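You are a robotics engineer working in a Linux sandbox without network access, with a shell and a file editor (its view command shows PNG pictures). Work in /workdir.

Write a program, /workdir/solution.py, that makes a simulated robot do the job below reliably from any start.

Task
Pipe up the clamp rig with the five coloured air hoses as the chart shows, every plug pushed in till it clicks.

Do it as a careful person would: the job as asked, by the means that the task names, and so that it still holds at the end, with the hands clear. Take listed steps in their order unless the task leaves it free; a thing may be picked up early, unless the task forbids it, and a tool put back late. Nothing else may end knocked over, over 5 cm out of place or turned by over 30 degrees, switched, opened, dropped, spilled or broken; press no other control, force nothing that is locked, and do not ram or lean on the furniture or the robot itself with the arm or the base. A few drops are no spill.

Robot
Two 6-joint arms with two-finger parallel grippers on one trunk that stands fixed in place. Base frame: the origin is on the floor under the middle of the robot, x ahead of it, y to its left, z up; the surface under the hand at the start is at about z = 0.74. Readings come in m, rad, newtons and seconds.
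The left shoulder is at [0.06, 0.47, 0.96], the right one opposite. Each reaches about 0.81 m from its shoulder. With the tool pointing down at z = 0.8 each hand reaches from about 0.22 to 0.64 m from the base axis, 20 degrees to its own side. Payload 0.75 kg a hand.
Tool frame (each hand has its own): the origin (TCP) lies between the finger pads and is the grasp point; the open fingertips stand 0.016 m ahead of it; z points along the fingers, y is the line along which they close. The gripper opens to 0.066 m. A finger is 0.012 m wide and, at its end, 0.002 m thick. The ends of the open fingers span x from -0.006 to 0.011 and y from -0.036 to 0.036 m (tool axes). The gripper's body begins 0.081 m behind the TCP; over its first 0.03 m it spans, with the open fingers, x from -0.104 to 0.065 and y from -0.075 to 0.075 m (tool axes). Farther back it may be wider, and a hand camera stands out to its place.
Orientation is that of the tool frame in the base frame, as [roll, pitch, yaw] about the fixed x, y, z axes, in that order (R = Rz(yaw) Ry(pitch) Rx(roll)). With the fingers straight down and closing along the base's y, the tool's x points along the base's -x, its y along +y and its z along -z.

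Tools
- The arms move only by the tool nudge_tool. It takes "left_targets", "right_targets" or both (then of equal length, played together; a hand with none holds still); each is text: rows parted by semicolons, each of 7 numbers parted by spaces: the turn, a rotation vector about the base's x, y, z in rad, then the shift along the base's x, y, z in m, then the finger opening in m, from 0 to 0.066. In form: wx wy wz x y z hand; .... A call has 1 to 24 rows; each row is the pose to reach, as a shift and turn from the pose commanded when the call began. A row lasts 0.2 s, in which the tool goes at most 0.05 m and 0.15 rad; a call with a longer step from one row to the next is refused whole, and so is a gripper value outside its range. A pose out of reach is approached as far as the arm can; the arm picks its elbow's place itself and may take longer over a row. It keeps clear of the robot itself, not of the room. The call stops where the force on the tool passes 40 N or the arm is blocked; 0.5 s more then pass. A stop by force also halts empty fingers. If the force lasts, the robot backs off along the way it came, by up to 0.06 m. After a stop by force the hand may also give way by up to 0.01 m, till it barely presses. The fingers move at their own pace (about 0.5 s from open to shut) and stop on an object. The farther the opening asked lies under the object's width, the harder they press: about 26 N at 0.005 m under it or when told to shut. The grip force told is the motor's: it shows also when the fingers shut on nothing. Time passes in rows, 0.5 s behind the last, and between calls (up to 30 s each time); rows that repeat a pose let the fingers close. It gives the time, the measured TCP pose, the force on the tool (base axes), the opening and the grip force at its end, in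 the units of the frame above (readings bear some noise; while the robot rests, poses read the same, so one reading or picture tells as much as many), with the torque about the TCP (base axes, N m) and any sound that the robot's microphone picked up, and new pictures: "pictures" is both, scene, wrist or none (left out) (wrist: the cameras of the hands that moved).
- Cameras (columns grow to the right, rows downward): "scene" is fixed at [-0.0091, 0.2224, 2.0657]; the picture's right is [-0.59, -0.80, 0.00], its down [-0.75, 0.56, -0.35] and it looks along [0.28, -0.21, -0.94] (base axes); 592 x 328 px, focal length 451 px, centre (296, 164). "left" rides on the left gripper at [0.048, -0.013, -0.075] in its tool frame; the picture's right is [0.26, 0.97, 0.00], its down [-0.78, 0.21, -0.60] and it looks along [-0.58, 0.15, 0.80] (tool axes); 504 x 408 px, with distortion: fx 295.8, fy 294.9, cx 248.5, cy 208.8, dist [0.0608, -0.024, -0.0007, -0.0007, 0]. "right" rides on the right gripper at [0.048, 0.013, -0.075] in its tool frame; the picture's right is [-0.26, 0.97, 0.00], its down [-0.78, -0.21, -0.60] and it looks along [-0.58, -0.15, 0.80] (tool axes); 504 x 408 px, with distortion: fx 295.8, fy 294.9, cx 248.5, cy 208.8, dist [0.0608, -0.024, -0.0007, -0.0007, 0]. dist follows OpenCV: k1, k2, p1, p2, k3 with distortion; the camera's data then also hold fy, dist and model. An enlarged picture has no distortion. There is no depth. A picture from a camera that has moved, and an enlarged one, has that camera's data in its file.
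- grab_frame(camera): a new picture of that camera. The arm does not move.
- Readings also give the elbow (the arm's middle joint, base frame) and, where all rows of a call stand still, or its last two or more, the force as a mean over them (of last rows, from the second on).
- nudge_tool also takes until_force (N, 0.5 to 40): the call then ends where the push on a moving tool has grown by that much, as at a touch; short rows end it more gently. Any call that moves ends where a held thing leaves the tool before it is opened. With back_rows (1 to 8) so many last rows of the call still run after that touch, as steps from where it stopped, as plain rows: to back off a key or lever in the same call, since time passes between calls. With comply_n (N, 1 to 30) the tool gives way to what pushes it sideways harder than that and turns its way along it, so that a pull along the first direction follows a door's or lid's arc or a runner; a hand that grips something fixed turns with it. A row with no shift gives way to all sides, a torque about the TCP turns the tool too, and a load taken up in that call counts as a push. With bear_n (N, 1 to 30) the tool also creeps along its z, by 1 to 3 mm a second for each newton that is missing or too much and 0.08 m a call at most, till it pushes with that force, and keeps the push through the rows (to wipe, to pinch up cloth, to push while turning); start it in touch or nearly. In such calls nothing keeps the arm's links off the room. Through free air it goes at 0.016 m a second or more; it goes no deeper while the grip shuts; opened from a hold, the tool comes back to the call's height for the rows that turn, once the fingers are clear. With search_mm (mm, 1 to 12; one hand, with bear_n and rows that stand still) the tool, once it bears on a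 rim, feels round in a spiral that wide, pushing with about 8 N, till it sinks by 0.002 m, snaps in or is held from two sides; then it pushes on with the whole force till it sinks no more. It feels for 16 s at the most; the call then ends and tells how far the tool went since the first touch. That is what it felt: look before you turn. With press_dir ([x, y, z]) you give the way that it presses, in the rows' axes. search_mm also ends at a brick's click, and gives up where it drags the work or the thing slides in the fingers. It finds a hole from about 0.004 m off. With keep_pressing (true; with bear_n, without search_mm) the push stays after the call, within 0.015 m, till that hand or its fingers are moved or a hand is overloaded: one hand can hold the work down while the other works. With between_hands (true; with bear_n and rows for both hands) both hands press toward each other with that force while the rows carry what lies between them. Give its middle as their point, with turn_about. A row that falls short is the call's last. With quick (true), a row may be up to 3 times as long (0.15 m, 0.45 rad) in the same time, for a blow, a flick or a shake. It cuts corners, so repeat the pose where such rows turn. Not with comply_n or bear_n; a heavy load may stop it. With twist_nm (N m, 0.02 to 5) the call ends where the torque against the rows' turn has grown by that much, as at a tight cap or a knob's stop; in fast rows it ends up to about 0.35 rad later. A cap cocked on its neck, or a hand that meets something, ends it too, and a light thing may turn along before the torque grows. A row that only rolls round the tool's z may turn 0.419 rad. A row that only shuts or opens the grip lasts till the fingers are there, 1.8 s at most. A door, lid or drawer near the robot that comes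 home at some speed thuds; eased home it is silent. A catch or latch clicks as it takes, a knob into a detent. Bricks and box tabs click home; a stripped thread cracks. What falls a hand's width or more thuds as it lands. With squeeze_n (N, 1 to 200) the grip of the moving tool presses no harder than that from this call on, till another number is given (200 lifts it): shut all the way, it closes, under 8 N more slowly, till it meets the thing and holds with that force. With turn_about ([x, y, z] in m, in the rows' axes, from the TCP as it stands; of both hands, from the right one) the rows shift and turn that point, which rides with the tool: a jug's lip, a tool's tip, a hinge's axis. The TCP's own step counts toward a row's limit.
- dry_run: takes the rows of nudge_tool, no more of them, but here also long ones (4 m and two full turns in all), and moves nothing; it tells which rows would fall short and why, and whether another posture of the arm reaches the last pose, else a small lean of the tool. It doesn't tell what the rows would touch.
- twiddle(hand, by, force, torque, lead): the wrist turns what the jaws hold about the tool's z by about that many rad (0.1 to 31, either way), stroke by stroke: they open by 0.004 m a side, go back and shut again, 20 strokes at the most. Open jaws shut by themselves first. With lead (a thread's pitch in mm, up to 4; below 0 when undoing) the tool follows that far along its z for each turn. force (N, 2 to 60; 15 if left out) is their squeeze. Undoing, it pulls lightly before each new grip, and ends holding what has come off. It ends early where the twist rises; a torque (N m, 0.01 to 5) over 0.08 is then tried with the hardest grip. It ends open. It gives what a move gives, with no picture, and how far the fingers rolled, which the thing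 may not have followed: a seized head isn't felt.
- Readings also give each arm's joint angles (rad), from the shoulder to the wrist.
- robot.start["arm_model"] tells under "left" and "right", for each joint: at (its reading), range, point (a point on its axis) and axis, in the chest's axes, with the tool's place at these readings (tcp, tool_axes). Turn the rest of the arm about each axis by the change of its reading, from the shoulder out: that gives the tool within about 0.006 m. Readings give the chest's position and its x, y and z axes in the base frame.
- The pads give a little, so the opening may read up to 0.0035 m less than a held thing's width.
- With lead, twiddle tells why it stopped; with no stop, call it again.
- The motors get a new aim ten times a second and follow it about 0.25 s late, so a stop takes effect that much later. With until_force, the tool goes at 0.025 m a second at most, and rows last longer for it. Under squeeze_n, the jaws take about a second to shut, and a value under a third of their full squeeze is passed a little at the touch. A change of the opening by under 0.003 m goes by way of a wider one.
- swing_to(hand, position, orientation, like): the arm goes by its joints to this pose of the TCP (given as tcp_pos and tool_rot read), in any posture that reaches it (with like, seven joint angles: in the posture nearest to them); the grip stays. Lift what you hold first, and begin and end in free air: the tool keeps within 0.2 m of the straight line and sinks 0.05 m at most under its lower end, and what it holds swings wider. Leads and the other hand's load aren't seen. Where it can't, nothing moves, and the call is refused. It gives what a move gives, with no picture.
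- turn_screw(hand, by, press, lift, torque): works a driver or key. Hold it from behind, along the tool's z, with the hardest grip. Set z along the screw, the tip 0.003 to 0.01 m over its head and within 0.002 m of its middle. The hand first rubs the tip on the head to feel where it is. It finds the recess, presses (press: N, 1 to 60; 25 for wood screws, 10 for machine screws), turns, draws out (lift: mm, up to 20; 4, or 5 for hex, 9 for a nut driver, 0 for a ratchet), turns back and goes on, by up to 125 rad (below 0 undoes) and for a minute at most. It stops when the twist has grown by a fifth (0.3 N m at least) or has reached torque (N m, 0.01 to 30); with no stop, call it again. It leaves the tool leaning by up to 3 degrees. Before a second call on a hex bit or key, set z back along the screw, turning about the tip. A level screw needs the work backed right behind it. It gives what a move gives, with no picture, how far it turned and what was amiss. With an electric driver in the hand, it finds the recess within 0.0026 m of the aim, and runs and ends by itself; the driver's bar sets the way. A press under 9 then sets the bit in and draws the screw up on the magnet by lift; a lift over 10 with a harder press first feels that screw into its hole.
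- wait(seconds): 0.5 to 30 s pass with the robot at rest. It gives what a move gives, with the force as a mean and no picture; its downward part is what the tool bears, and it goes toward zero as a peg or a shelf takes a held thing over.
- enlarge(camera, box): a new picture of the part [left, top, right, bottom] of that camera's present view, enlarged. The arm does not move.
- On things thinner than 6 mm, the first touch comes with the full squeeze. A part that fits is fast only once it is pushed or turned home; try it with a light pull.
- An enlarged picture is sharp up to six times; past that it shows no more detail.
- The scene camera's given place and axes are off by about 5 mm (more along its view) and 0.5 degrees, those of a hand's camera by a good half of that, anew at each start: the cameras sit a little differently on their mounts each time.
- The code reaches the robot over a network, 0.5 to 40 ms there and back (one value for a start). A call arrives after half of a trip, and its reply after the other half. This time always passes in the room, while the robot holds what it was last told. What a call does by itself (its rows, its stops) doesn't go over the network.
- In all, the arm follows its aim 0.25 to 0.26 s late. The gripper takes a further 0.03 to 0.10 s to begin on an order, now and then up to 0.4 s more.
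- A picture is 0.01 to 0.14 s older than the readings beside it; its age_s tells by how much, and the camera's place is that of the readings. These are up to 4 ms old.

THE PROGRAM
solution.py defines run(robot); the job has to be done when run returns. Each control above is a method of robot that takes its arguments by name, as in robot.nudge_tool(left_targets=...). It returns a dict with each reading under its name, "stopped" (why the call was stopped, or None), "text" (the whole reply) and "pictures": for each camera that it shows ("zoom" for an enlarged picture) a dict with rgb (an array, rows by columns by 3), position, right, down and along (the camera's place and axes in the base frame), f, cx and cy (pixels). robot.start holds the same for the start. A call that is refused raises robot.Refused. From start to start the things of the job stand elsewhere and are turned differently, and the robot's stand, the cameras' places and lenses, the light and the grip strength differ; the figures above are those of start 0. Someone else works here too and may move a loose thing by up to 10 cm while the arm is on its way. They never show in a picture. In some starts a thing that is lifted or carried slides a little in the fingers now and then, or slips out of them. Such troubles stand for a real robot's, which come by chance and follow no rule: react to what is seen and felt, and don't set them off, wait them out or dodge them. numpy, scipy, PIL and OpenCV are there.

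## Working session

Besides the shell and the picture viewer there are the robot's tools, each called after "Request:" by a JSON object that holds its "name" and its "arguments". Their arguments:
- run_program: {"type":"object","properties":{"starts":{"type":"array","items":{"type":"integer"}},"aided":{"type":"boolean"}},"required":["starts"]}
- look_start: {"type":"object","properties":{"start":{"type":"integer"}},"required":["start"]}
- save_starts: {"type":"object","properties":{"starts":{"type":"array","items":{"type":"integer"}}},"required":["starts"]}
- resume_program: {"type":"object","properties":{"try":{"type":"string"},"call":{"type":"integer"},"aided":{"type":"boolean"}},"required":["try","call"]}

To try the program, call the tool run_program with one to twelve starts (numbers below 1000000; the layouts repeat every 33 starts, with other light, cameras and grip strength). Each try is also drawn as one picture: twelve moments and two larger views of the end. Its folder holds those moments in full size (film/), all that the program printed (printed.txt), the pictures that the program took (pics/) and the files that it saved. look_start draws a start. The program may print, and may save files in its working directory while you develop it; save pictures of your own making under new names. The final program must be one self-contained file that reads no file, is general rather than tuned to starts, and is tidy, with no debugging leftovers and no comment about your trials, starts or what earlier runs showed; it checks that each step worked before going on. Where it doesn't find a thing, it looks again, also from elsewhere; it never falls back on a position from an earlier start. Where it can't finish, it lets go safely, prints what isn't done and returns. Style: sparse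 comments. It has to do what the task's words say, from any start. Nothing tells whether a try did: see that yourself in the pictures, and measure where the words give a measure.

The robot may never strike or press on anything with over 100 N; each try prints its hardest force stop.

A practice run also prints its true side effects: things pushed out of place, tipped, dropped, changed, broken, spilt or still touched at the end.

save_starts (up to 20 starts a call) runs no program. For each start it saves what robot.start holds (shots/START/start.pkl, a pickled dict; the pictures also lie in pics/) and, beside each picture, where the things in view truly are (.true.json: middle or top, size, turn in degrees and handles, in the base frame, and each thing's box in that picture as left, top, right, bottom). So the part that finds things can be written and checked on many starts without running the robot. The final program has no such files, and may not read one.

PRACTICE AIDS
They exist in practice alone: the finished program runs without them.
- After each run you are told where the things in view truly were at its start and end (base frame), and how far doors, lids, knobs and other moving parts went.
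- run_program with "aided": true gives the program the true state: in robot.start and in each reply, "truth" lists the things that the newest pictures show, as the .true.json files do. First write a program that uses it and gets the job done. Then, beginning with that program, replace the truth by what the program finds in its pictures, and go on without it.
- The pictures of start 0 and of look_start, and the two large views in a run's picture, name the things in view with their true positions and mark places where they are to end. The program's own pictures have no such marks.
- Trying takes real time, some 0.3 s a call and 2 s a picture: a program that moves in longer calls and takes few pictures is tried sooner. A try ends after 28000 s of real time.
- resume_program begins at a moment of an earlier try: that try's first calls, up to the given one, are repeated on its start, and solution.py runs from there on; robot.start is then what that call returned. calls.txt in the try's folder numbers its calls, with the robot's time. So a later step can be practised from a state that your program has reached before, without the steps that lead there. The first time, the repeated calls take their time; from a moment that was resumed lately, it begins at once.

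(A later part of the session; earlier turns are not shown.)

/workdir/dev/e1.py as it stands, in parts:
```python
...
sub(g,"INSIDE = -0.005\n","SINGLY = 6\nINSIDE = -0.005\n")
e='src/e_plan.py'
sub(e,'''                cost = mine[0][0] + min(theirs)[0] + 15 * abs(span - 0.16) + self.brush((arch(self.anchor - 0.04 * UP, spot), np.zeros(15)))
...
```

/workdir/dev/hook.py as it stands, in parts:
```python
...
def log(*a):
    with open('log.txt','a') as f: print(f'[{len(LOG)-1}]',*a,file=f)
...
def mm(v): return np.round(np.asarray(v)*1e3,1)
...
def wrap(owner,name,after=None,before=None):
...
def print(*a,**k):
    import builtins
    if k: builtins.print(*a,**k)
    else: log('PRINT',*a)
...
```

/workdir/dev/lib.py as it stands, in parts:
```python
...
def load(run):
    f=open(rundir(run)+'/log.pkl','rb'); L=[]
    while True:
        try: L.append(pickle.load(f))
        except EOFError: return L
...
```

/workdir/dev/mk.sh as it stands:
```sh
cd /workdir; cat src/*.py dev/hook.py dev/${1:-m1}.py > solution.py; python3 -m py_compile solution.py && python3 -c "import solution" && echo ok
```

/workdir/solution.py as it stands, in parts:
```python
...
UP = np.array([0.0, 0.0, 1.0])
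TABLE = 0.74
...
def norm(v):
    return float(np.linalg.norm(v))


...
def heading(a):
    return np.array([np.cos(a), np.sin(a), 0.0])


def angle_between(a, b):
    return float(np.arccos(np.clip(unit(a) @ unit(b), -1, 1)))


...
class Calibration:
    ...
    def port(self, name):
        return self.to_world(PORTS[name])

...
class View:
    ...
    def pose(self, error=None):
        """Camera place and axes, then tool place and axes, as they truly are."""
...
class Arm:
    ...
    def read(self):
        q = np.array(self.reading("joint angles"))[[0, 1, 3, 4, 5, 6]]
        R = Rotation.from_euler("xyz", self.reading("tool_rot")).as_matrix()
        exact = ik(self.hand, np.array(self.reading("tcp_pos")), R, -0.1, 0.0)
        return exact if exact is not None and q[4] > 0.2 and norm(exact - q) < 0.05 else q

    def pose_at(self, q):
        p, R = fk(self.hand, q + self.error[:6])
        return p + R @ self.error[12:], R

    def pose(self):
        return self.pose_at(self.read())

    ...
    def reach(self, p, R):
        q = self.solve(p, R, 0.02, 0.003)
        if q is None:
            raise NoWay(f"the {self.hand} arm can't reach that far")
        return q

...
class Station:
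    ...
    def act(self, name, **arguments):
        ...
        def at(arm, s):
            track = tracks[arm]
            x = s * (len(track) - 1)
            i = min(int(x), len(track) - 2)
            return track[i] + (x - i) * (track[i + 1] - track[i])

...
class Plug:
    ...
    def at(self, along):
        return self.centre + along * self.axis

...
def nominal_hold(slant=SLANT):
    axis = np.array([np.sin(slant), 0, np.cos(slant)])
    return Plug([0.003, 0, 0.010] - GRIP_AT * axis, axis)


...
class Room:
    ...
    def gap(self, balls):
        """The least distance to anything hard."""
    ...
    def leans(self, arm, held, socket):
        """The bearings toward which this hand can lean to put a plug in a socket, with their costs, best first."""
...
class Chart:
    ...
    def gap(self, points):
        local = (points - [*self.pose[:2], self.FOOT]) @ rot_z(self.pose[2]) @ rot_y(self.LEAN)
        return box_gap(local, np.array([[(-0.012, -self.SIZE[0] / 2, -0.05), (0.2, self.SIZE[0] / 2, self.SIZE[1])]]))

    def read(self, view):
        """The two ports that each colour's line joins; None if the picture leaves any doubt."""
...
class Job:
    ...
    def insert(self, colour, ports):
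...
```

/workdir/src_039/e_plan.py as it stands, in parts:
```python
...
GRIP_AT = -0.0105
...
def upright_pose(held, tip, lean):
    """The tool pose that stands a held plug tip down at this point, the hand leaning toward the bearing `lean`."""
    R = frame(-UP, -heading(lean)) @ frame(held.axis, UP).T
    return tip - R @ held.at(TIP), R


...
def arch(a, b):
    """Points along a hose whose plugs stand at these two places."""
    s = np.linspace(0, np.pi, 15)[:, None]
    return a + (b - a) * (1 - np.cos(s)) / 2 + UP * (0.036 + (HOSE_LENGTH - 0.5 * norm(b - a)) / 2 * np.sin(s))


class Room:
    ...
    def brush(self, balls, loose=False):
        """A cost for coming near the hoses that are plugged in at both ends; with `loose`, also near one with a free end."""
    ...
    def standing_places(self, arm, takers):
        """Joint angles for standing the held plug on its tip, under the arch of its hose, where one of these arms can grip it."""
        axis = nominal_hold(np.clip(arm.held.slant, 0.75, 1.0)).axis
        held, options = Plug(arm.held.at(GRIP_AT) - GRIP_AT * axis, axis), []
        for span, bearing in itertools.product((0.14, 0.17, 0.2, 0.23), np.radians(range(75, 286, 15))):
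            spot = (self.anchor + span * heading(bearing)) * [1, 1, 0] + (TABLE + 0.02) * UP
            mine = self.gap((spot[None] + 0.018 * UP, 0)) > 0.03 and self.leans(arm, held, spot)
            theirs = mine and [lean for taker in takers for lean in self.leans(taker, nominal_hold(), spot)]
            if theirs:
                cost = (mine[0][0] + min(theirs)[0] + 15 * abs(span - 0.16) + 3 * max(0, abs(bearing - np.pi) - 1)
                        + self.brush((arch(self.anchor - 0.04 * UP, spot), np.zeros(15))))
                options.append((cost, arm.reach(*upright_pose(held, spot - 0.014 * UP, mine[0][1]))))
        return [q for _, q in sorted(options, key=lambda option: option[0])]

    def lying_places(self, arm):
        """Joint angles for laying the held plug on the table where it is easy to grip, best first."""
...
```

View /workdir/dev/cs.png

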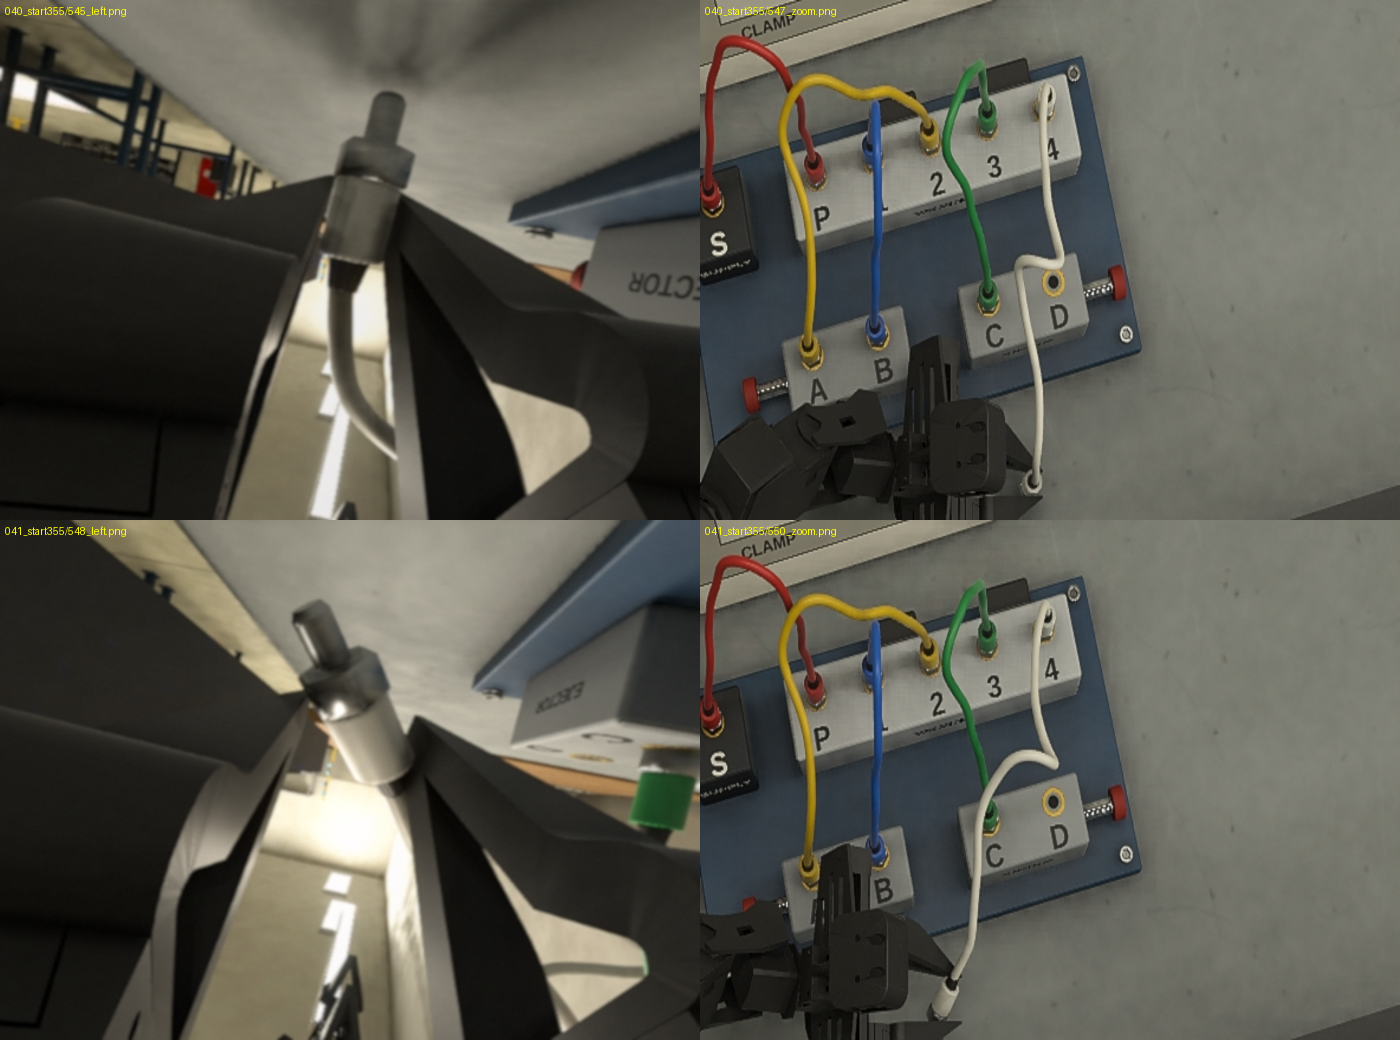

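```bash
cd /workdir; cat src/c_motion.py; python3 - <<'E'
import glob
for d in sorted(glob.glob('/workdir/runs/03[789]_*')):
    C=[l.split() for l in open(d+'/calls.txt')]
    t=[float(c[1]) for c in C]; k=[c[3][0] for c in C]
    out=[]
    for i in range(2,len(C)-10):
        if k[i]=='e' and k[i+1]=='n' and t[i+1]-t[i]>2.5:
            j=i+1
            while k[j]=='n' and j<len(C)-1: j+=1
            if 6<=j-i-1<=9:
                dt=[round(t[m]-t[m-1],1) for m in range(i+1,j)]
                for m in range(1,3):
                    if dt[m]<0.9 and 0.9<dt[m+1]<1.4 and 1.5<dt[m+2]<2.3: out.append(int(C[i+1+m][0]))
    print(d[-12:],out)
E
```

```text
# ---------------------------------------------------------------- moving

WIDE = 0.066
EMPTY, HOLD_RANGE = 0.0015, (0.0105, 0.0195)
JOINT_STIFFNESS = np.array([43.0, 230, 227, 10, 37, 10])


class Halt(Exception):
    """A step didn't work out."""


class NoWay(Halt):
    """A move wasn't begun, as no free way was found."""


class BadGrip(Halt):
    """The plug sits in this arm's fingers in a way that is of no use."""

    def __init__(self, arm, why):
        super().__init__(f"the plug in the {arm.hand} hand {why}")
        self.arm = arm


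class Arm:
    """One arm. Its joints stick within a band round their command; the band is learnt and made up for."""

    def __init__(self, station, hand):
        self.station, self.hand = station, hand
        self.band = np.array([0.002, 0.017, 0.010, 0.007, 0.004, 0.007])
        self.sag = np.array([0.0, -0.014, 0.0, 0.0, -0.012, 0.0])
        self.way = np.zeros(6)
        self.pace = 1.0
        self.opening = min(WIDE, self.width)
        self.command = self.read() + self.sag
        self.held = None

    def reading(self, name):
        return self.station.state[f"{self.hand}_{name}"]

    @property
    def width(self):
        return self.reading("width")

    @property
    def error(self):
        return self.station.cal.error[self.hand]

    def read(self):
        q = np.array(self.reading("joint angles"))[[0, 1, 3, 4, 5, 6]]
        R = Rotation.from_euler("xyz", self.reading("tool_rot")).as_matrix()
        exact = ik(self.hand, np.array(self.reading("tcp_pos")), R, -0.1, 0.0)
        return exact if exact is not None and q[4] > 0.2 and norm(exact - q) < 0.05 else q

    def pose_at(self, q):
        p, R = fk(self.hand, q + self.error[:6])
        return p + R @ self.error[12:], R

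    def pose(self):
        return self.pose_at(self.read())

    @property
    def tip(self):
        return self.held.placed(*self.pose()).at(TIP)

    def solve(self, p, R, margin=0.06, slack=0.008):
        """The joint readings at which the fingers truly have this pose."""
        q = ik(self.hand, p - R @ self.error[12:], R, -0.1, slack)
        if q is None:
            return None
        q = q - self.error[:6]
        return q if np.all(q > Q_LOW + margin) and np.all(q < Q_HIGH - margin) else None

    def reach(self, p, R):
        q = self.solve(p, R, 0.02, 0.003)
        if q is None:
            raise NoWay(f"the {self.hand} arm can't reach that far")
        return q

    def line(self, p, R, step=0.02, start=None):
        """Joint waypoints of a straight move; None if part of it is out of reach."""
        p0, R0 = self.pose() if start is None else start
        spin = turn_of(R @ R0.T)
        n = max(1, int(np.ceil(max(norm(p - p0) / step, norm(spin) / (step * 5)))))
        path = [self.solve(p0 + (p - p0) * k / n, turn(spin * k / n) @ R0, 0.01, 0.002) for k in range(1, n + 1)]
        return None if any(q is None for q in path) else path

    def commands(self, path):
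        """Commands that lead the joints along this path in spite of their stickiness, and how each ends up loaded."""
        q = self.read()
        load = np.clip((self.command - q - self.sag) / self.band, -1, 1)
        out = []
        for goal in path:
            load = np.clip(load + (goal - q) / 0.0012, -1, 1) * (np.abs(goal - q) > 1e-6)
            q = goal
            out.append(goal + self.sag + load * self.band)
        return out

    def learn(self, before, path):
        q = self.read()
        lag = self.command - q
        last = path[-1] - (path[-2] if len(path) > 1 else before)
        moved = (np.abs(last) > 0.002) & ((q - before) * last > 0) & (np.abs(q - before) > 0.0015)
        self.way = np.sign(last) * moved
        self.sag = np.where(moved, lag - np.sign(last) * self.band, np.clip(self.sag, lag - self.band, lag + self.band))

    def rebase(self):
        """Sets the robot's aim outright, so that it is known again."""
        self.command = self.read() + self.sag
        p, R = fk(self.hand, self.command)
        with contextlib.suppress(Halt):
            self.station.act("swing_to", hand=self.hand, position=p.tolist(), like=list(self.reading("joint angles")),
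                             orientation=Rotation.from_matrix(R).as_euler("xyz").tolist())

    def follow(self, path, opening=None):
        return self.station.follow({self: path}, {self: opening})

    def move(self, p, R=None, opening=None, step=0.02):
        path = self.line(p, self.pose()[1] if R is None else R, step)
        if path is None:
            raise Halt(f"the {self.hand} arm can't reach that far")
        return self.follow(path, opening)

    def close_in(self, p, R):
        """Goes on to a pose close ahead by steps in which no joint turns back; returns by how much it is missed."""
        weights, force = np.array([1, 1, 1, 0.03, 0.03, 0.03]), np.array(self.reading("force"))
        for share in (0.6, 0.9, 0.9):
            p1, R1 = self.pose()
            if norm(p - p1) < 0.0012 or norm(self.reading("force") - force) > 14:
                break
            J = weights[:, None] * jacobian(self.hand, self.read() + self.error[:6]) * self.way
            goal = share * weights * np.r_[p - p1, turn_of(R @ R1.T)]
            steps = nnls(np.vstack([J, 0.01 * np.eye(6)]), np.r_[goal, np.zeros(6)])[0]
            self.station.play({self: [self.command + self.way * steps]})
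        return norm(p - self.pose()[0])

    def stay(self, opening, rows=2, **options):
        self.opening = opening
        return self.station.act("nudge_tool", **{f"{self.hand}_targets": ";".join([f"0 0 0 0 0 0 {opening:.4f}"] * rows)}, **options)

    def check_grip(self):
        if not HOLD_RANGE[0] < self.width < HOLD_RANGE[1]:
            raise BadGrip(self, "is not held")

    def sight(self, q=None):
        """What the camera covers at these joint angles, without a new picture."""
        view = copy.copy(self.lens)
        view.q, view.key = self.read() if q is None else q, None
        return view

    def look(self, at=None, zoom=1.0):
        """A picture from this hand; with zoom, an enlargement round the point `at`."""
        station = self.station
        if zoom > 1:
            whole = self.sight()
            half = whole.size / zoom / 2
            middle = np.clip(whole.project(at), half, whole.size - half)
            box = [int(x) for x in (*(middle - half), *(middle + half))]
            pic = station.act("enlarge", camera=self.hand, box=box)["pictures"]["zoom"]
        else:
            pic = station.act("grab_frame", camera=self.hand)["pictures"][self.hand]
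        return View(station.cal, self.hand, pic, self.read(), self.width, station.gain[self.hand])

    def aimed(self, eye, target, up, pitch=0.0):
        """The tool pose that puts the camera at `eye`, with `target` that far (rad) above the picture's middle."""
        offset, C = self.station.cal.mount[self.hand]
        W = frame(target - eye, np.cross(target - eye, up))
        W = turn(-pitch * W[:, 0]) @ W
        R = W @ C.T
        return eye - R @ offset, R


class Station:
    """The robot with what is known of it."""

    def __init__(self, robot):
        self.robot, self.state = robot, robot.start
        self.clicked = self.popped = False
        self.cal = Calibration()
        self.gain = {hand: np.ones(3, np.float32) for hand in HANDS}
        self.arms = {hand: Arm(self, hand) for hand in HANDS}
        for hand, arm in self.arms.items():
            pic = robot.start["pictures"].get(hand) or self.act("grab_frame", camera=hand)["pictures"][hand]
            arm.lens = View(self.cal, hand, pic, arm.read(), arm.width)

    def act(self, name, **arguments):
        try:
            reply = getattr(self.robot, name)(**arguments)
        except self.robot.Refused as refusal:
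            raise Halt(f"{name} was refused: {refusal}") from None
        if "left_tcp_pos" in reply:
            self.state = reply
        heard = reply.get("heard") or ""
        self.clicked, self.popped = self.clicked or "snap" in heard, self.popped or "pop" in heard
        return reply

    def rebase(self):
        for arm in self.arms.values():
            arm.rebase()

    def follow(self, paths, openings=None):
        """Leads one or both arms along joint paths."""
        before = {arm: arm.read() for arm in paths}
        for arm, opening in (openings or {}).items():
            arm.opening = arm.opening if opening is None else opening
        reply = self.play({arm: arm.commands(path) for arm, path in paths.items()})
        for arm, path in paths.items():
            arm.learn(before[arm], path)
        return reply

    def play(self, paths):
        """Sends joint commands as rows of tool poses."""
        count = max(len(path) for path in paths.values())
        tracks = {arm: np.array([arm.command, *path]) for arm, path in paths.items()}

        def at(arm, s):
            track = tracks[arm]
            x = s * (len(track) - 1)
            i = min(int(x), len(track) - 2)
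            return track[i] + (x - i) * (track[i + 1] - track[i])

        def cut(s0, s1):
            ends = [(fk(arm.hand, at(arm, s0)), fk(arm.hand, at(arm, s1))) for arm in paths]
            rows = max(max(norm(a[0] - b[0]) / 0.047, norm(turn_of(a[1] @ b[1].T)) / 0.14) for a, b in ends)
            rows = max(rows, *(np.abs(at(arm, s1) - at(arm, s0)).max() / 0.25 for arm in paths)) / min(arm.pace for arm in paths)
            stops = np.linspace(s0, s1, int(rows) + 2)
            return [s1] if rows < 1 else [s for a, b in zip(stops, stops[1:]) for s in cut(a, b)]

        marks = [s for k in range(count) for s in cut(k / count, (k + 1) / count)]
        for first in range(0, len(marks), 24):
            chunk, targets = marks[first:first + 24], {}
            for arm in paths:
                p0, R0 = fk(arm.hand, arm.command)
                poses = [fk(arm.hand, at(arm, s)) for s in chunk]
                targets[f"{arm.hand}_targets"] = ";".join(
                    " ".join(f"{x:.5f}" for x in (*turn_of(R @ R0.T), *(p - p0), arm.opening)) for p, R in poses)
            reply = self.act("nudge_tool", **targets)
            if reply["stopped"]:
                for arm in paths:
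                    arm.pace = 0.25
                self.rebase()
                raise Halt(f"a move was stopped: {reply['stopped']}")
            for arm in paths:
                arm.command = at(arm, chunk[-1])
        return reply


def joint_line(q0, q1, step=0.12):
    n = int(np.abs(q1 - q0).max() / step) + 1
    return [q0 + (q1 - q0) * k / n for k in range(1, n + 1)]

037_start330 []
037_start331 []
037_start332 [569]
037_start333 []
037_start334 []
037_start335 [476]
037_start336 [574]
037_start337 []
037_start338 []
037_start339 [509]
037_start340 [710]
038_start341 [595]
038_start342 []
038_start343 []
038_start344 [503]
038_start345 [424]
038_start346 []
038_start347 [563]
038_start348 [484]
038_start349 []
038_start350 []
038_start351 []
039_start352 []
039_start353 [111]
039_start354 [445]
039_start355 [494]
039_start356 []
039_start357 [525]
039_start358 [438]
039_start359 []
039_start360 []
039_start361 []
039_start362 []
```

```bash
cd /workdir; cat > dev/x1.py <<'E'
import numpy as np
from scipy.spatial.transform import Rotation
def run(robot):
    s=robot.start
    R=Rotation.from_euler('xyz',s['left_tool_rot']).as_matrix()
    back=-R[:,2]*[1,1,0]; back/=np.linalg.norm(back)
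    def go(rows,o):
        r=robot.nudge_tool(left_targets=';'.join('0 0 0 %.4f %.4f %.4f %.4f'%(*p,o) for p in rows),pictures='both')
        print(r['left_tcp_pos'],r['left_width'],r['stopped'],[(t['centre'],t['tilt']) for t in r['truth'] if t['name']=='white hose plug' and t['centre'][0]<0.46 and t['tilt']!=0])
    go([[0,0,0]],0)
    go([[0,0,0]]*4,0.066)
    go([back*0.012*k for k in range(1,5)],0.066)
    go([(back*0.008+[0,0,0.01])*k for k in range(1,5)],0.066)
E
cp dev/x1.py solution.py
```

```text
(no output)
```

Request:
{"name": "resume_program", "arguments": {"try": "039_start355", "call": 494, "aided": true}}

```text
start 355: the program ran to its end; ended at 704 s after 4 calls; force stops 0; side effects: ar white hose a is still touched; ar white hose is still touched; picture: runs/042_start355/film.png
truly, at the start (base frame, m): red air hose middle [0.445, -0.348, 0.744]; red hose plug middle [0.334, -0.333, 0.747], turned 161.0 degrees; red hose plug middle [0.348, -0.293, 0.747], turned 162.0 degrees; blue air hose middle [0.412, 0.293, 0.75]; blue hose plug middle [0.3, 0.293, 0.748], turned 42.0 degrees; blue hose plug middle [0.307, 0.329, 0.748], turned 100.0 degrees; yellow air hose middle [0.341, -0.388, 0.744]; yellow hose plug middle [0.229, -0.399, 0.747], turned 175.0 degrees; yellow hose plug middle [0.233, -0.357, 0.747], turned 175.0 degrees; green air hose middle [0.37, 0.277, 0.745]; green hose plug middle [0.284, 0.203, 0.748], turned 127.0 degrees; green hose plug middle [0.264, 0.246, 0.748], turned 129.0 degrees; white air hose middle [0.241, -0.129, 0.744]; white hose plug middle [0.226, -0.018, 0.747], turned 86.0 degrees; white hose plug middle [0.268, -0.02, 0.747], turned 87.0 degrees; hose chart middle [0.661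, -0.07, 0.873], turned -89.0 degrees
truly, at the end (base frame, m): red air hose middle [0.474, 0.042, 0.913]; red hose plug middle [0.468, 0.011, 0.8], turned 26.0 degrees; red hose plug middle [0.468, 0.094, 0.811], turned -103.0 degrees; blue air hose middle [0.414, -0.032, 0.909]; blue hose plug middle [0.36, -0.016, 0.801], turned -76.0 degrees; yellow air hose middle [0.434, -0.013, 0.897]; yellow hose plug middle [0.468, -0.084, 0.8], turned 65.0 degrees; green air hose middle [0.42, -0.109, 0.907]; green hose plug middle [0.468, -0.133, 0.8], turned 99.0 degrees; green hose plug middle [0.36, -0.107, 0.8], turned -15.0 degrees; white air hose middle [0.38, -0.122, 0.878]; white hose plug middle [0.281, -0.034, 0.805], turned 141.0 degrees; white hose plug middle [0.467, -0.181, 0.8], turned 56.0 degrees; hose chart middle [0.661, -0.07, 0.873], turned -89.0 degrees
[0.2472, -0.1126, 0.7797] 0.0142 None [([0.248, -0.117, 0.764], 3)]
[0.2472, -0.1128, 0.78] 0.0657 None [([0.263, -0.118, 0.764], 41)]
[0.2541, -0.0665, 0.7699] 0.0657 None [([0.272, -0.068, 0.759], 47)]
[0.2618, -0.037, 0.813] 0.0657 None [([0.281, -0.034, 0.805], 55)]
```

Request:
{"name": "resume_program", "arguments": {"try": "037_start339", "call": 509, "aided": true}}

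```text
start 339: the program ran to its end; ended at 760 s after 4 calls; force stops 0; side effects: none; picture: runs/043_start339/film.png
truly, at the start (base frame, m): red air hose middle [0.324, -0.319, 0.744]; red hose plug middle [0.213, -0.306, 0.747], turned 164.0 degrees; red hose plug middle [0.225, -0.266, 0.747], turned 163.0 degrees; blue air hose middle [0.35, 0.363, 0.744]; blue hose plug middle [0.254, 0.307, 0.747], turned -161.0 degrees; blue hose plug middle [0.239, 0.346, 0.747], turned -160.0 degrees; yellow air hose middle [0.473, -0.443, 0.744]; yellow hose plug middle [0.373, -0.395, 0.747], turned 141.0 degrees; yellow hose plug middle [0.395, -0.362, 0.749], turned 92.0 degrees; green air hose middle [0.485, 0.164, 0.744]; green hose plug middle [0.372, 0.163, 0.747], turned 168.0 degrees; green hose plug middle [0.381, 0.204, 0.747], turned 168.0 degrees; white air hose middle [0.272, -0.158, 0.744]; white hose plug middle [0.214, -0.071, 0.747], turned 128.0 degrees; white hose plug middle [0.248, -0.046, 0.747], turned 126.0 degrees; hose chart middle [0.688, -0.147, 0.873], turned -103.0 degrees
truly, at the end (base frame, m): red air hose middle [0.475, 0.046, 0.914]; red hose plug middle [0.468, 0.011, 0.8], turned 27.0 degrees; red hose plug middle [0.468, 0.095, 0.81], turned -89.0 degrees; blue air hose middle [0.426, -0.008, 0.901]; blue hose plug middle [0.468, -0.037, 0.8], turned 93.0 degrees; blue hose plug middle [0.36, -0.017, 0.8], turned -83.0 degrees; yellow air hose middle [0.424, -0.02, 0.901]; yellow hose plug middle [0.468, -0.085, 0.8], turned 65.0 degrees; green air hose middle [0.418, -0.11, 0.907]; green hose plug middle [0.468, -0.133, 0.8], turned 99.0 degrees; green hose plug middle [0.36, -0.107, 0.8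], turned -6.0 degrees; white air hose middle [0.395, -0.176, 0.879]; white hose plug middle [0.468, -0.181, 0.8], turned 62.0 degrees; white hose plug middle [0.306, -0.164, 0.76], turned 57.0 degrees; hose chart middle [0.688, -0.147, 0.873], turned -103.0 degrees
[0.2342, -0.1193, 0.7849] 0.0135 None [([0.246, -0.119, 0.768], 2)]
[0.2344, -0.1196, 0.7853] 0.0661 None [([0.26, -0.12, 0.768], 42)]
[0.2447, -0.0741, 0.7745] 0.0661 None [([0.273, -0.073, 0.76], 48)]
[0.2544, -0.0456, 0.8156] 0.0661 None [([0.306, -0.163, 0.76], 34)]
```

Request:
{"name": "resume_program", "arguments": {"try": "037_start336", "call": 574, "aided": true}}

```text
start 336: the program ran to its end; ended at 888 s after 4 calls; force stops 0; side effects: none; picture: runs/044_start336/film.png
truly, at the start (base frame, m): red air hose middle [0.368, -0.261, 0.744]; red hose plug middle [0.272, -0.258, 0.747], turned -176.0 degrees; red hose plug middle [0.269, -0.216, 0.747], turned 178.0 degrees; blue air hose middle [0.401, 0.381, 0.744]; blue hose plug middle [0.32, 0.305, 0.747], turned -148.0 degrees; blue hose plug middle [0.297, 0.34, 0.747], turned -147.0 degrees; yellow air hose middle [0.444, -0.454, 0.744]; yellow hose plug middle [0.333, -0.436, 0.747], turned 160.0 degrees; yellow hose plug middle [0.348, -0.397, 0.747], turned 161.0 degrees; green air hose middle [0.423, 0.192, 0.744]; green hose plug middle [0.313, 0.173, 0.747], turned 178.0 degrees; green hose plug middle [0.314, 0.215, 0.747], turned 179.0 degrees; white air hose middle [0.276, -0.127, 0.744]; white hose plug middle [0.228, -0.032, 0.747], turned 118.0 degrees; white hose plug middle [0.265, -0.013, 0.747], turned 117.0 degrees; hose chart middle [0.701, -0.089, 0.873], turned -103.0 degrees
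truly, at the end (base frame, m): red air hose middle [0.461, 0.032, 0.902]; red hose plug middle [0.468, 0.011, 0.8], turned 13.0 degrees; red hose plug middle [0.468, 0.095, 0.81], turned -67.0 degrees; blue air hose middle [0.419, -0.016, 0.907]; blue hose plug middle [0.468, -0.037, 0.8], turned 101.0 degrees; blue hose plug middle [0.36, -0.017, 0.8], turned -28.0 degrees; yellow air hose middle [0.43, -0.017, 0.898]; yellow hose plug middle [0.468, -0.085, 0.8], turned 70.0 degrees; green air hose middle [0.419, -0.111, 0.907]; green hose plug middle [0.468, -0.133, 0.8], turned 87.0 degrees; green hose plug middle [0.36, -0.107, 0.8], turned -16.0 degrees; white air hose middle [0.394, -0.176, 0.883]; white hose plug middle [0.468, -0.181, 0.8], turned 66.0 degrees; white hose plug middle [0.309, -0.16, 0.762], turned 78.0 degrees; hose chart middle [0.701, -0.089, 0.873], turned -103.0 degrees
[0.255, -0.1159, 0.7889] 0.0134 None [([0.249, -0.12, 0.764], 2)]
[0.2557, -0.1169, 0.7901] 0.0656 None [([0.266, -0.129, 0.759], 27)]
[0.2632, -0.0692, 0.7796] 0.0656 None [([0.309, -0.16, 0.762], 20)]
[0.2711, -0.0405, 0.8231] 0.0656 None [([0.309, -0.16, 0.762], 20)]
```

```bash
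cd /workdir; cp dev/solution_039.py solution.py; cat > dev/u1.py <<'E'
import sys,pickle,glob
sys.path.insert(0,'/workdir')
from solution import *
class Fake:
    Refused=Exception
    start=pickle.load(open(sorted(glob.glob('/workdir/shots/*/start.pkl'))[0],'rb'))
job=Job(Fake()); room=job.room; L,Rt=job.arms['left'],job.arms['right']
def setup(x,y):
    job.cal.rig=np.array([x,y,0.0]); room.hose='white'
    room.seated={'S':'red','P':'red','1':'blue','B':'blue','2':'yellow','A':'yellow','3':'green','C':'green','4':'white'}
if __name__=='__main__':
  for x,y in((0.468,-0.085),(0.518,-0.085),(0.568,-0.085),(0.468,-0.035)):
    setup(x,y); print('RIG',x,y,room.anchor,'D:',[(a.hand,[(round(c,1),round(np.degrees(l))) for c,l in room.leans(a,nominal_hold(),job.cal.port('D'))[:4]]) for a in (L,Rt)])
    for span,b in itertools.product((0.14,0.17,0.185,0.2,0.23),range(150,226,15)):
        spot=(room.anchor+span*heading(np.radians(b)))*[1,1,0]+(TABLE+0.02)*UP
        g=room.gap((spot[None]+0.018*UP,0))
        if g<0.02: continue
        m=room.leans(L,nominal_hold(),spot); t=room.leans(Rt,nominal_hold(),spot)
        if m: print(span,b,spot[:2].round(3),round(g,3),'R',t and round(t[0][0],1),' '.join(f'{np.degrees(l):.0f}:{c:.1f}' for c,l in sorted(m,key=lambda o:o[1])))
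E
python3 dev/u1.py
```

```text
RIG 0.468 -0.085 [ 0.468 -0.181  0.832] D: [('left', [(np.float64(2.7), 155), (np.float64(2.7), 150), (np.float64(3.4), 145), (np.float64(18.7), 90)]), ('right', [(np.float64(0.1), -154), (np.float64(0.1), -114), (np.float64(0.1), -159), (np.float64(0.1), -109)])]
0.17 165 [ 0.304 -0.137] 0.025 R 1.2 127:2.1 132:1.4 137:1.0 142:1.1 147:1.1 152:1.4
0.17 180 [ 0.298 -0.181] 0.029 R 0.3 120:2.8 125:2.2
0.17 195 [ 0.304 -0.225] 0.027 R 0.3 109:3.7
0.185 150 [ 0.308 -0.089] 0.021 R 1.0 129:2.2 134:1.4 139:1.0 144:1.1 149:1.1 154:1.1 159:1.2 164:1.4 179:2.0 184:2.4
0.185 165 [ 0.289 -0.133] 0.033 R 0.4 86:2.9
0.185 180 [ 0.283 -0.181] 0.037 R 0.2 99:4.2
0.185 195 [ 0.289 -0.229] 0.033 R 0.3 103:2.2 108:2.6 113:2.7
0.2 165 [ 0.275 -0.129] 0.038 R 0.2 80:2.8 95:2.2
0.2 180 [ 0.268 -0.181] 0.038 R 0.2 88:2.7 93:2.6
0.23 150 [ 0.269 -0.066] 0.038 R 1.1 91:2.5
0.23 165 [ 0.246 -0.121] 0.038 R 0.2 62:5.0 67:2.1 72:0.9 77:1.0
0.23 180 [ 0.238 -0.181] 0.038 R 0.3 60:3.3 70:2.6 75:1.8
RIG 0.518 -0.085 [ 0.518 -0.181  0.832] D: [('left', [(np.float64(4.1), 144)]), ('right', [(np.float64(0.1), -159), (np.float64(0.1), -119), (np.float64(0.1), -164), (np.float64(0.1), -114)])]
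0.17 165 [ 0.354 -0.137] 0.025 R 0.1 131:1.0 136:0.3 141:0.2 146:0.3 151:0.5 156:0.8 161:1.1
0.17 180 [ 0.348 -0.181] 0.029 R 0.2 109:4.2 119:2.3 124:1.6 129:0.9 134:0.7 139:0.9
0.185 150 [ 0.358 -0.089] 0.021 R 0.2 133:1.6 138:0.8 143:0.3 148:0.2 153:0.2 158:0.2 163:0.3 168:0.5 173:0.8 178:1.1
0.185 165 [ 0.339 -0.133] 0.033 R 0.1 85:3.3 100:3.0 130:1.1 135:0.4 140:0.1 145:0.2 150:0.4 155:0.6 160:0.8 165:1.1
0.185 180 [ 0.333 -0.181] 0.037 R 0.2 103:3.0 123:1.5 128:0.9 133:0.6 138:0.8 143:1.0
0.2 150 [ 0.345 -0.081] 0.03 R 0.1 102:5.0 132:1.1 137:0.5 142:0.1 147:0.2 152:0.2 157:0.2 162:0.2 167:0.3 172:0.5 177:0.8 182:1.1
0.2 165 [ 0.325 -0.129] 0.038 R 0.1 79:3.3 94:1.8 99:1.6 129:1.2 134:0.5 139:0.1 144:0.2 149:0.2 154:0.4 159:0.6 164:0.9
0.2 180 [ 0.318 -0.181] 0.038 R 0.2 92:1.8 97:1.5 102:1.7 122:1.5 127:1.0 132:0.8 137:1.2 142:1.5 147:1.8
0.23 150 [ 0.319 -0.066] 0.038 R 0.1 91:2.5 96:1.3 101:1.3 131:1.2 136:0.8 141:0.7 146:0.7 151:0.7 156:0.6 161:0.3 166:0.3 171:0.3 176:0.4 181:0.6 186:0.9 191:1.3
0.23 165 [ 0.296 -0.121] 0.038 R 0.2 67:2.4 72:1.0 77:0.9 82:0.5 87:0.2 92:0.5 97:1.2
0.23 180 [ 0.288 -0.181] 0.038 R 0.2 69:3.5 74:1.5 79:0.8 84:0.5 89:0.3 94:1.0 99:1.5
RIG 0.568 -0.085 [ 0.568 -0.181  0.832] D: [('left', []), ('right', [(np.float64(0.1), -167), (np.float64(0.1), -117), (np.float64(0.2), -112), (np.float64(0.2), -172)])]
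0.17 165 [ 0.404 -0.137] 0.025 R 0.1 110:3.3 130:1.5 135:1.0 140:0.5 145:0.6 150:0.8 155:1.1
0.17 180 [ 0.398 -0.181] 0.029 R 0.1 107:3.7 112:3.3 117:2.2 122:1.8 127:1.3
0.185 150 [ 0.408 -0.089] 0.021 R 0.1 137:1.5 142:0.6 147:0.1 152:0.2 157:0.3 162:0.5 167:0.7 172:1.0
0.185 165 [ 0.389 -0.133] 0.033 R 0.1 84:4.3 104:1.8 109:1.8 129:1.6 134:0.9 139:0.3 144:0.4 149:0.6 154:0.8 159:1.1
0.185 180 [ 0.383 -0.181] 0.037 R 0.1 101:2.8 106:2.0 111:1.9 116:1.9 121:1.7 126:1.3 131:0.9
0.2 150 [ 0.395 -0.081] 0.03 R 0.1 101:4.9 106:4.2 136:1.2 141:0.5 146:0.1 151:0.2 156:0.2 161:0.2 166:0.5 171:0.7 176:1.0
0.2 165 [ 0.375 -0.129] 0.038 R 0.1 78:4.4 83:3.3 93:2.1 98:0.8 103:1.1 133:1.0 138:0.3 143:0.2 148:0.4 153:0.6 158:0.8 163:1.1
0.2 180 [ 0.368 -0.181] 0.038 R 0.2 95:1.6 100:1.2 105:1.4 110:1.8 115:1.9 120:1.8 125:1.4 130:0.9 135:0.9
0.23 150 [ 0.369 -0.066] 0.038 R 0.1 90:2.9 95:1.1 100:0.8 105:1.1 135:1.1 140:0.5 145:0.1 150:0.2 155:0.2 160:0.2 165:0.2 170:0.3 175:0.5 180:0.8 185:1.1
0.23 165 [ 0.346 -0.121] 0.038 R 0.1 66:3.5 71:1.6 76:1.1 81:0.6 86:0.3 91:0.1 96:0.5 101:1.2 131:1.2 136:0.5 141:0.1 146:0.2 151:0.2 156:0.4 161:0.7 166:1.0
0.23 180 [ 0.338 -0.181] 0.038 R 0.2 83:1.1 88:0.8 93:0.7 98:0.9 103:1.5 108:1.9 118:1.9 123:1.5 128:0.9 133:0.7 138:0.8 143:1.1
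RIG 0.468 -0.035 [ 0.468 -0.131  0.832] D: [('left', [(np.float64(1.2), 167), (np.float64(1.4), 162), (np.float64(1.4), 172), (np.float64(1.7), 157)]), ('right', [(np.float64(0.1), -150), (np.float64(0.1), -110), (np.float64(0.1), -155), (np.float64(0.1), -105)])]
0.17 165 [ 0.304 -0.087] 0.025 R 1.0 129:2.0 134:1.4 139:1.0 144:1.1 149:1.1 154:1.4
0.17 195 [ 0.304 -0.175] 0.027 R 0.2 121:2.4 126:1.9 131:1.2 136:1.4 141:1.5 146:1.8 151:2.0
0.17 210 [ 0.321 -0.216] 0.038 R 0.2 106:2.6 111:2.8 116:2.2
0.185 150 [ 0.308 -0.039] 0.021 R 1.0 126:2.8 131:2.1 136:1.3 141:1.0 146:1.1 151:1.1 156:1.1 161:1.3 176:1.5 181:1.4 196:2.1
0.185 195 [ 0.289 -0.179] 0.033 R 0.2 84:2.3 99:3.5
0.185 210 [ 0.308 -0.224] 0.038 R 0.2 110:1.6
0.2 150 [ 0.295 -0.031] 0.03 R 1.1 105:4.8
0.2 165 [ 0.275 -0.079] 0.038 R 0.1 76:4.5 81:2.7 96:2.3
0.2 180 [ 0.268 -0.131] 0.038 R 0.2 89:2.5 94:3.0
0.2 195 [ 0.275 -0.183] 0.038 R 0.2 78:1.9 83:1.2 88:1.4 93:2.0 98:2.7
0.23 150 [ 0.269 -0.016] 0.038 R 1.1 93:2.3
0.23 165 [ 0.246 -0.071] 0.038 R 0.2 64:4.0 69:1.6 74:0.8 79:1.3
0.23 180 [ 0.238 -0.131] 0.038 R 0.3 56:3.0 71:1.8
0.23 195 [ 0.246 -0.191] 0.038 R 0.3 66:2.0 71:0.9 76:0.6
```

```bash
cd /workdir; python3 - <<'E'
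p='src/e_plan.py'; s=open(p).read()
old=s[s.index("            mine = self.gap((spot[None] + 0.018"):s.index("        return [q for _, q in sorted(options, key=lambda option: option[0])]\n\n    def lying")]
new='''            gap = self.gap((spot[None] + 0.018 * UP, 0))
            mine = gap > 0.022 and self.leans(arm, held, spot)
            theirs = mine and [lean for taker in takers for lean in self.leans(taker, nominal_hold(), spot)]
            if theirs:
                # The hose has to draw its plug out between the fingertips; drawn sideways, it stays hooked on a finger.
                cost, lean = min((c + 3 * max(0, angle_between(heading(b), heading(bearing)) - 0.7), b) for c, b in mine)
                cost += (min(theirs)[0] + 15 * abs(span - 0.16) + 3 * max(0, abs(bearing - np.pi) - 1) + 150 * max(0, 0.03 - gap)
                         + self.brush((arch(self.anchor - 0.04 * UP, spot), np.zeros(15))))
                options.append((cost, arm.reach(*upright_pose(held, spot - 0.014 * UP, lean))))
'''
open(p,'w').write(s.replace(old,new))
E
cat src/*.py > solution.py; cat > dev/u2.py <<'E'
import sys,importlib,pickle,glob,numpy as np
sys.path[:0]=['/workdir','/workdir/dev']
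for name in ('solution_039','solution'):
  S=importlib.import_module(name); print(name)
  class Fake:
    Refused=Exception
    start=pickle.load(open(sorted(glob.glob('/workdir/shots/*/start.pkl'))[0],'rb'))
  job=S.Job(Fake()); room=job.room; L,Rt=job.arms['left'],job.arms['right']
  for x,y in((0.462,-0.085),(0.468,-0.085),(0.474,-0.085),(0.518,-0.085),(0.568,-0.085),(0.468,-0.035),(0.518,-0.035)):
    job.cal.rig=np.array([x,y,0.0]); room.hose='white'
    room.seated={'S':'red','P':'red','1':'blue','B':'blue','2':'yellow','A':'yellow','3':'green','C':'green','4':'white'}
    out=[]
    for arm,sl in ((L,44),(L,50),(L,56),(L,63),(Rt,50)):
        arm.held=S.nominal_hold(np.radians(sl))
        q=room.standing_places(arm,[Rt])[0]; p,R=arm.pose_at(q); arm.held=None
        out.append(f'{arm.hand[0]}{sl} {p[0]:.3f},{p[1]:.3f} lean {np.degrees(np.arctan2(-R[1,2],-R[0,2])):.0f} pull {np.degrees(S.angle_between(R[:,2]*[1,1,0],(room.anchor-p)*[1,1,0])):.0f}')
    print(x,y,' | '.join(out))
E
python3 dev/u2.py
```

```text
solution_039
0.462 -0.085 l44 0.241,-0.117 lean 72 pull 92 | l50 0.242,-0.116 lean 72 pull 92 | l56 0.242,-0.115 lean 72 pull 91 | l63 0.242,-0.115 lean 72 pull 91 | r50 0.337,-0.299 lean 156 pull 67
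0.468 -0.085 l44 0.247,-0.117 lean 72 pull 91 | l50 0.248,-0.116 lean 72 pull 91 | l56 0.247,-0.115 lean 77 pull 86 | l63 0.274,-0.122 lean 95 pull 68 | r50 0.342,-0.299 lean 160 pull 63
0.474 -0.085 l44 0.253,-0.117 lean 73 pull 91 | l50 0.253,-0.116 lean 78 pull 86 | l56 0.253,-0.115 lean 78 pull 85 | l63 0.253,-0.115 lean 78 pull 85 | r50 0.321,-0.265 lean 167 pull 41
0.518 -0.085 l44 0.321,-0.126 lean 134 pull 30 | l50 0.320,-0.125 lean 139 pull 25 | l56 0.320,-0.124 lean 134 pull 30 | l63 0.296,-0.115 lean 92 pull 72 | r50 0.365,-0.265 lean 173 pull 36
0.568 -0.085 l44 0.371,-0.126 lean 138 pull 27 | l50 0.370,-0.126 lean 143 pull 22 | l56 0.370,-0.125 lean 143 pull 22 | l63 0.370,-0.125 lean 138 pull 26 | r50 0.444,-0.306 lean -131 pull 3
0.468 -0.035 l44 0.275,-0.178 lean 83 pull 110 | l50 0.247,-0.185 lean 76 pull 118 | l56 0.317,-0.211 lean 126 pull 82 | l63 0.248,-0.184 lean 76 pull 118 | r50 0.315,-0.216 lean -176 pull 25
0.518 -0.035 l44 0.321,-0.076 lean 141 pull 24 | l50 0.320,-0.076 lean 141 pull 24 | l56 0.318,-0.078 lean 166 pull 1 | l63 0.295,-0.065 lean 94 pull 70 | r50 0.392,-0.252 lean -177 pull 41
solution
0.462 -0.085 l44 0.294,-0.134 lean 146 pull 18 | l50 0.242,-0.116 lean 72 pull 92 | l56 0.242,-0.115 lean 72 pull 91 | l63 0.242,-0.115 lean 72 pull 91 | r50 0.341,-0.307 lean -99 pull 35
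0.468 -0.085 l44 0.300,-0.134 lean 147 pull 18 | l50 0.300,-0.133 lean 137 pull 27 | l56 0.274,-0.123 lean 95 pull 69 | l63 0.274,-0.122 lean 95 pull 68 | r50 0.347,-0.307 lean -100 pull 34
0.474 -0.085 l44 0.300,-0.178 lean 141 pull 38 | l50 0.300,-0.177 lean 141 pull 38 | l56 0.280,-0.123 lean 95 pull 68 | l63 0.280,-0.122 lean 95 pull 68 | r50 0.353,-0.307 lean -100 pull 34
0.518 -0.085 l44 0.321,-0.126 lean 134 pull 30 | l50 0.320,-0.125 lean 139 pull 25 | l56 0.349,-0.133 lean 141 pull 23 | l63 0.349,-0.132 lean 136 pull 28 | r50 0.365,-0.265 lean 173 pull 36
0.568 -0.085 l44 0.371,-0.126 lean 138 pull 27 | l50 0.370,-0.126 lean 143 pull 22 | l56 0.370,-0.125 lean 143 pull 22 | l63 0.370,-0.125 lean 138 pull 26 | r50 0.444,-0.306 lean -131 pull 3
0.468 -0.035 l44 0.294,-0.128 lean 147 pull 33 | l50 0.299,-0.083 lean 139 pull 26 | l56 0.274,-0.073 lean 96 pull 67 | l63 0.274,-0.072 lean 96 pull 67 | r50 0.315,-0.216 lean -176 pull 25
0.518 -0.035 l44 0.344,-0.128 lean 141 pull 38 | l50 0.344,-0.127 lean 141 pull 38 | l56 0.343,-0.127 lean 141 pull 38 | l63 0.343,-0.127 lean 141 pull 38 | r50 0.395,-0.256 lean -117 pull 17
```

```bash
cd /workdir; python3 - <<'E'
p='src/e_plan.py'; s=open(p).read()
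old=s[s.index("        axis = nominal_hold(np.clip(arm.held.slant, 0.75, 1.0)).axis"):s.index("        return [q for _, q in sorted(options, key=lambda option: option[0])]\n\n    def lying")]
new='''        axes = [nominal_hold(slant).axis for slant in (np.clip(arm.held.slant, 0.75, 1.0), 0.72)]
        holds, options = [Plug(arm.held.at(GRIP_AT) - GRIP_AT * axis, axis) for axis in axes], []
        for span, bearing in itertools.product((0.14, 0.17, 0.2, 0.23), np.radians(range(75, 286, 15))):
            spot = (self.anchor + span * heading(bearing)) * [1, 1, 0] + (TABLE + 0.02) * UP
            gap = self.gap((spot[None] + 0.018 * UP, 0))
            # The hose has to draw its plug out between the fingertips; drawn sideways, it stays hooked on a finger.
            mine = [(cost + 0.5 * k + 3 * max(0, angle_between(heading(lean), heading(bearing)) - 0.7), k, lean)
                    for k, held in enumerate(holds) if gap > 0.022 for cost, lean in self.leans(arm, held, spot)]
            theirs = mine and [lean for taker in takers for lean in self.leans(taker, nominal_hold(), spot)]
            if theirs:
                cost, k, lean = min(mine)
                cost += (min(theirs)[0] + 15 * abs(span - 0.16) + 3 * max(0, abs(bearing - np.pi) - 1) + 150 * max(0, 0.03 - gap)
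                         + self.brush((arch(self.anchor - 0.04 * UP, spot), np.zeros(15))))
                options.append((cost, arm.reach(*upright_pose(holds[k], spot - 0.014 * UP, lean))))
'''
open(p,'w').write(s.replace(old,new))
E
cat src/*.py > solution.py; sed -i "s/for name in ('solution_039','solution')/for name in ('solution',)/" dev/u2.py; time python3 dev/u2.py
cat >> dev/hook.py <<'E'
def _pd(r,j,a):
    j.station.act('grab_frame',camera=a.hand); j.station.act('grab_frame',camera='scene')
    log(' PUT',a.hand,'tcp',mm(a.pose()[0]),[(t['centre'],t['tilt']) for t in NOW['truth'] if t['name']==j.room.hose+' hose plug'])
wrap(Job,'put_down',_pd)
E
sh dev/mk.sh m1
```

```text
solution
0.462 -0.085 l44 0.294,-0.134 lean 146 pull 18 | l50 0.295,-0.134 lean 131 pull 33 | l56 0.295,-0.134 lean 131 pull 33 | l63 0.295,-0.134 lean 131 pull 33 | r50 0.341,-0.307 lean -99 pull 35
0.468 -0.085 l44 0.300,-0.134 lean 147 pull 18 | l50 0.301,-0.134 lean 137 pull 27 | l56 0.301,-0.134 lean 137 pull 27 | l63 0.301,-0.134 lean 137 pull 27 | r50 0.347,-0.307 lean -100 pull 34
0.474 -0.085 l44 0.300,-0.178 lean 141 pull 38 | l50 0.301,-0.178 lean 141 pull 39 | l56 0.301,-0.178 lean 141 pull 39 | l63 0.301,-0.178 lean 141 pull 39 | r50 0.353,-0.307 lean -100 pull 34
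0.518 -0.085 l44 0.321,-0.126 lean 134 pull 30 | l50 0.320,-0.125 lean 139 pull 25 | l56 0.349,-0.133 lean 141 pull 23 | l63 0.349,-0.132 lean 136 pull 28 | r50 0.365,-0.265 lean 173 pull 36
0.568 -0.085 l44 0.371,-0.126 lean 138 pull 27 | l50 0.370,-0.126 lean 143 pull 22 | l56 0.370,-0.125 lean 143 pull 22 | l63 0.370,-0.125 lean 138 pull 26 | r50 0.444,-0.306 lean -131 pull 3
0.468 -0.035 l44 0.294,-0.128 lean 147 pull 33 | l50 0.294,-0.129 lean 147 pull 33 | l56 0.294,-0.129 lean 147 pull 33 | l63 0.294,-0.129 lean 147 pull 33 | r50 0.315,-0.216 lean -176 pull 25
0.518 -0.035 l44 0.344,-0.128 lean 141 pull 38 | l50 0.344,-0.127 lean 141 pull 38 | l56 0.343,-0.127 lean 141 pull 38 | l63 0.343,-0.127 lean 141 pull 38 | r50 0.395,-0.256 lean -117 pull 17
ok
real	0m49.109s
user	0m49.197s
sys	0m0.072s
```

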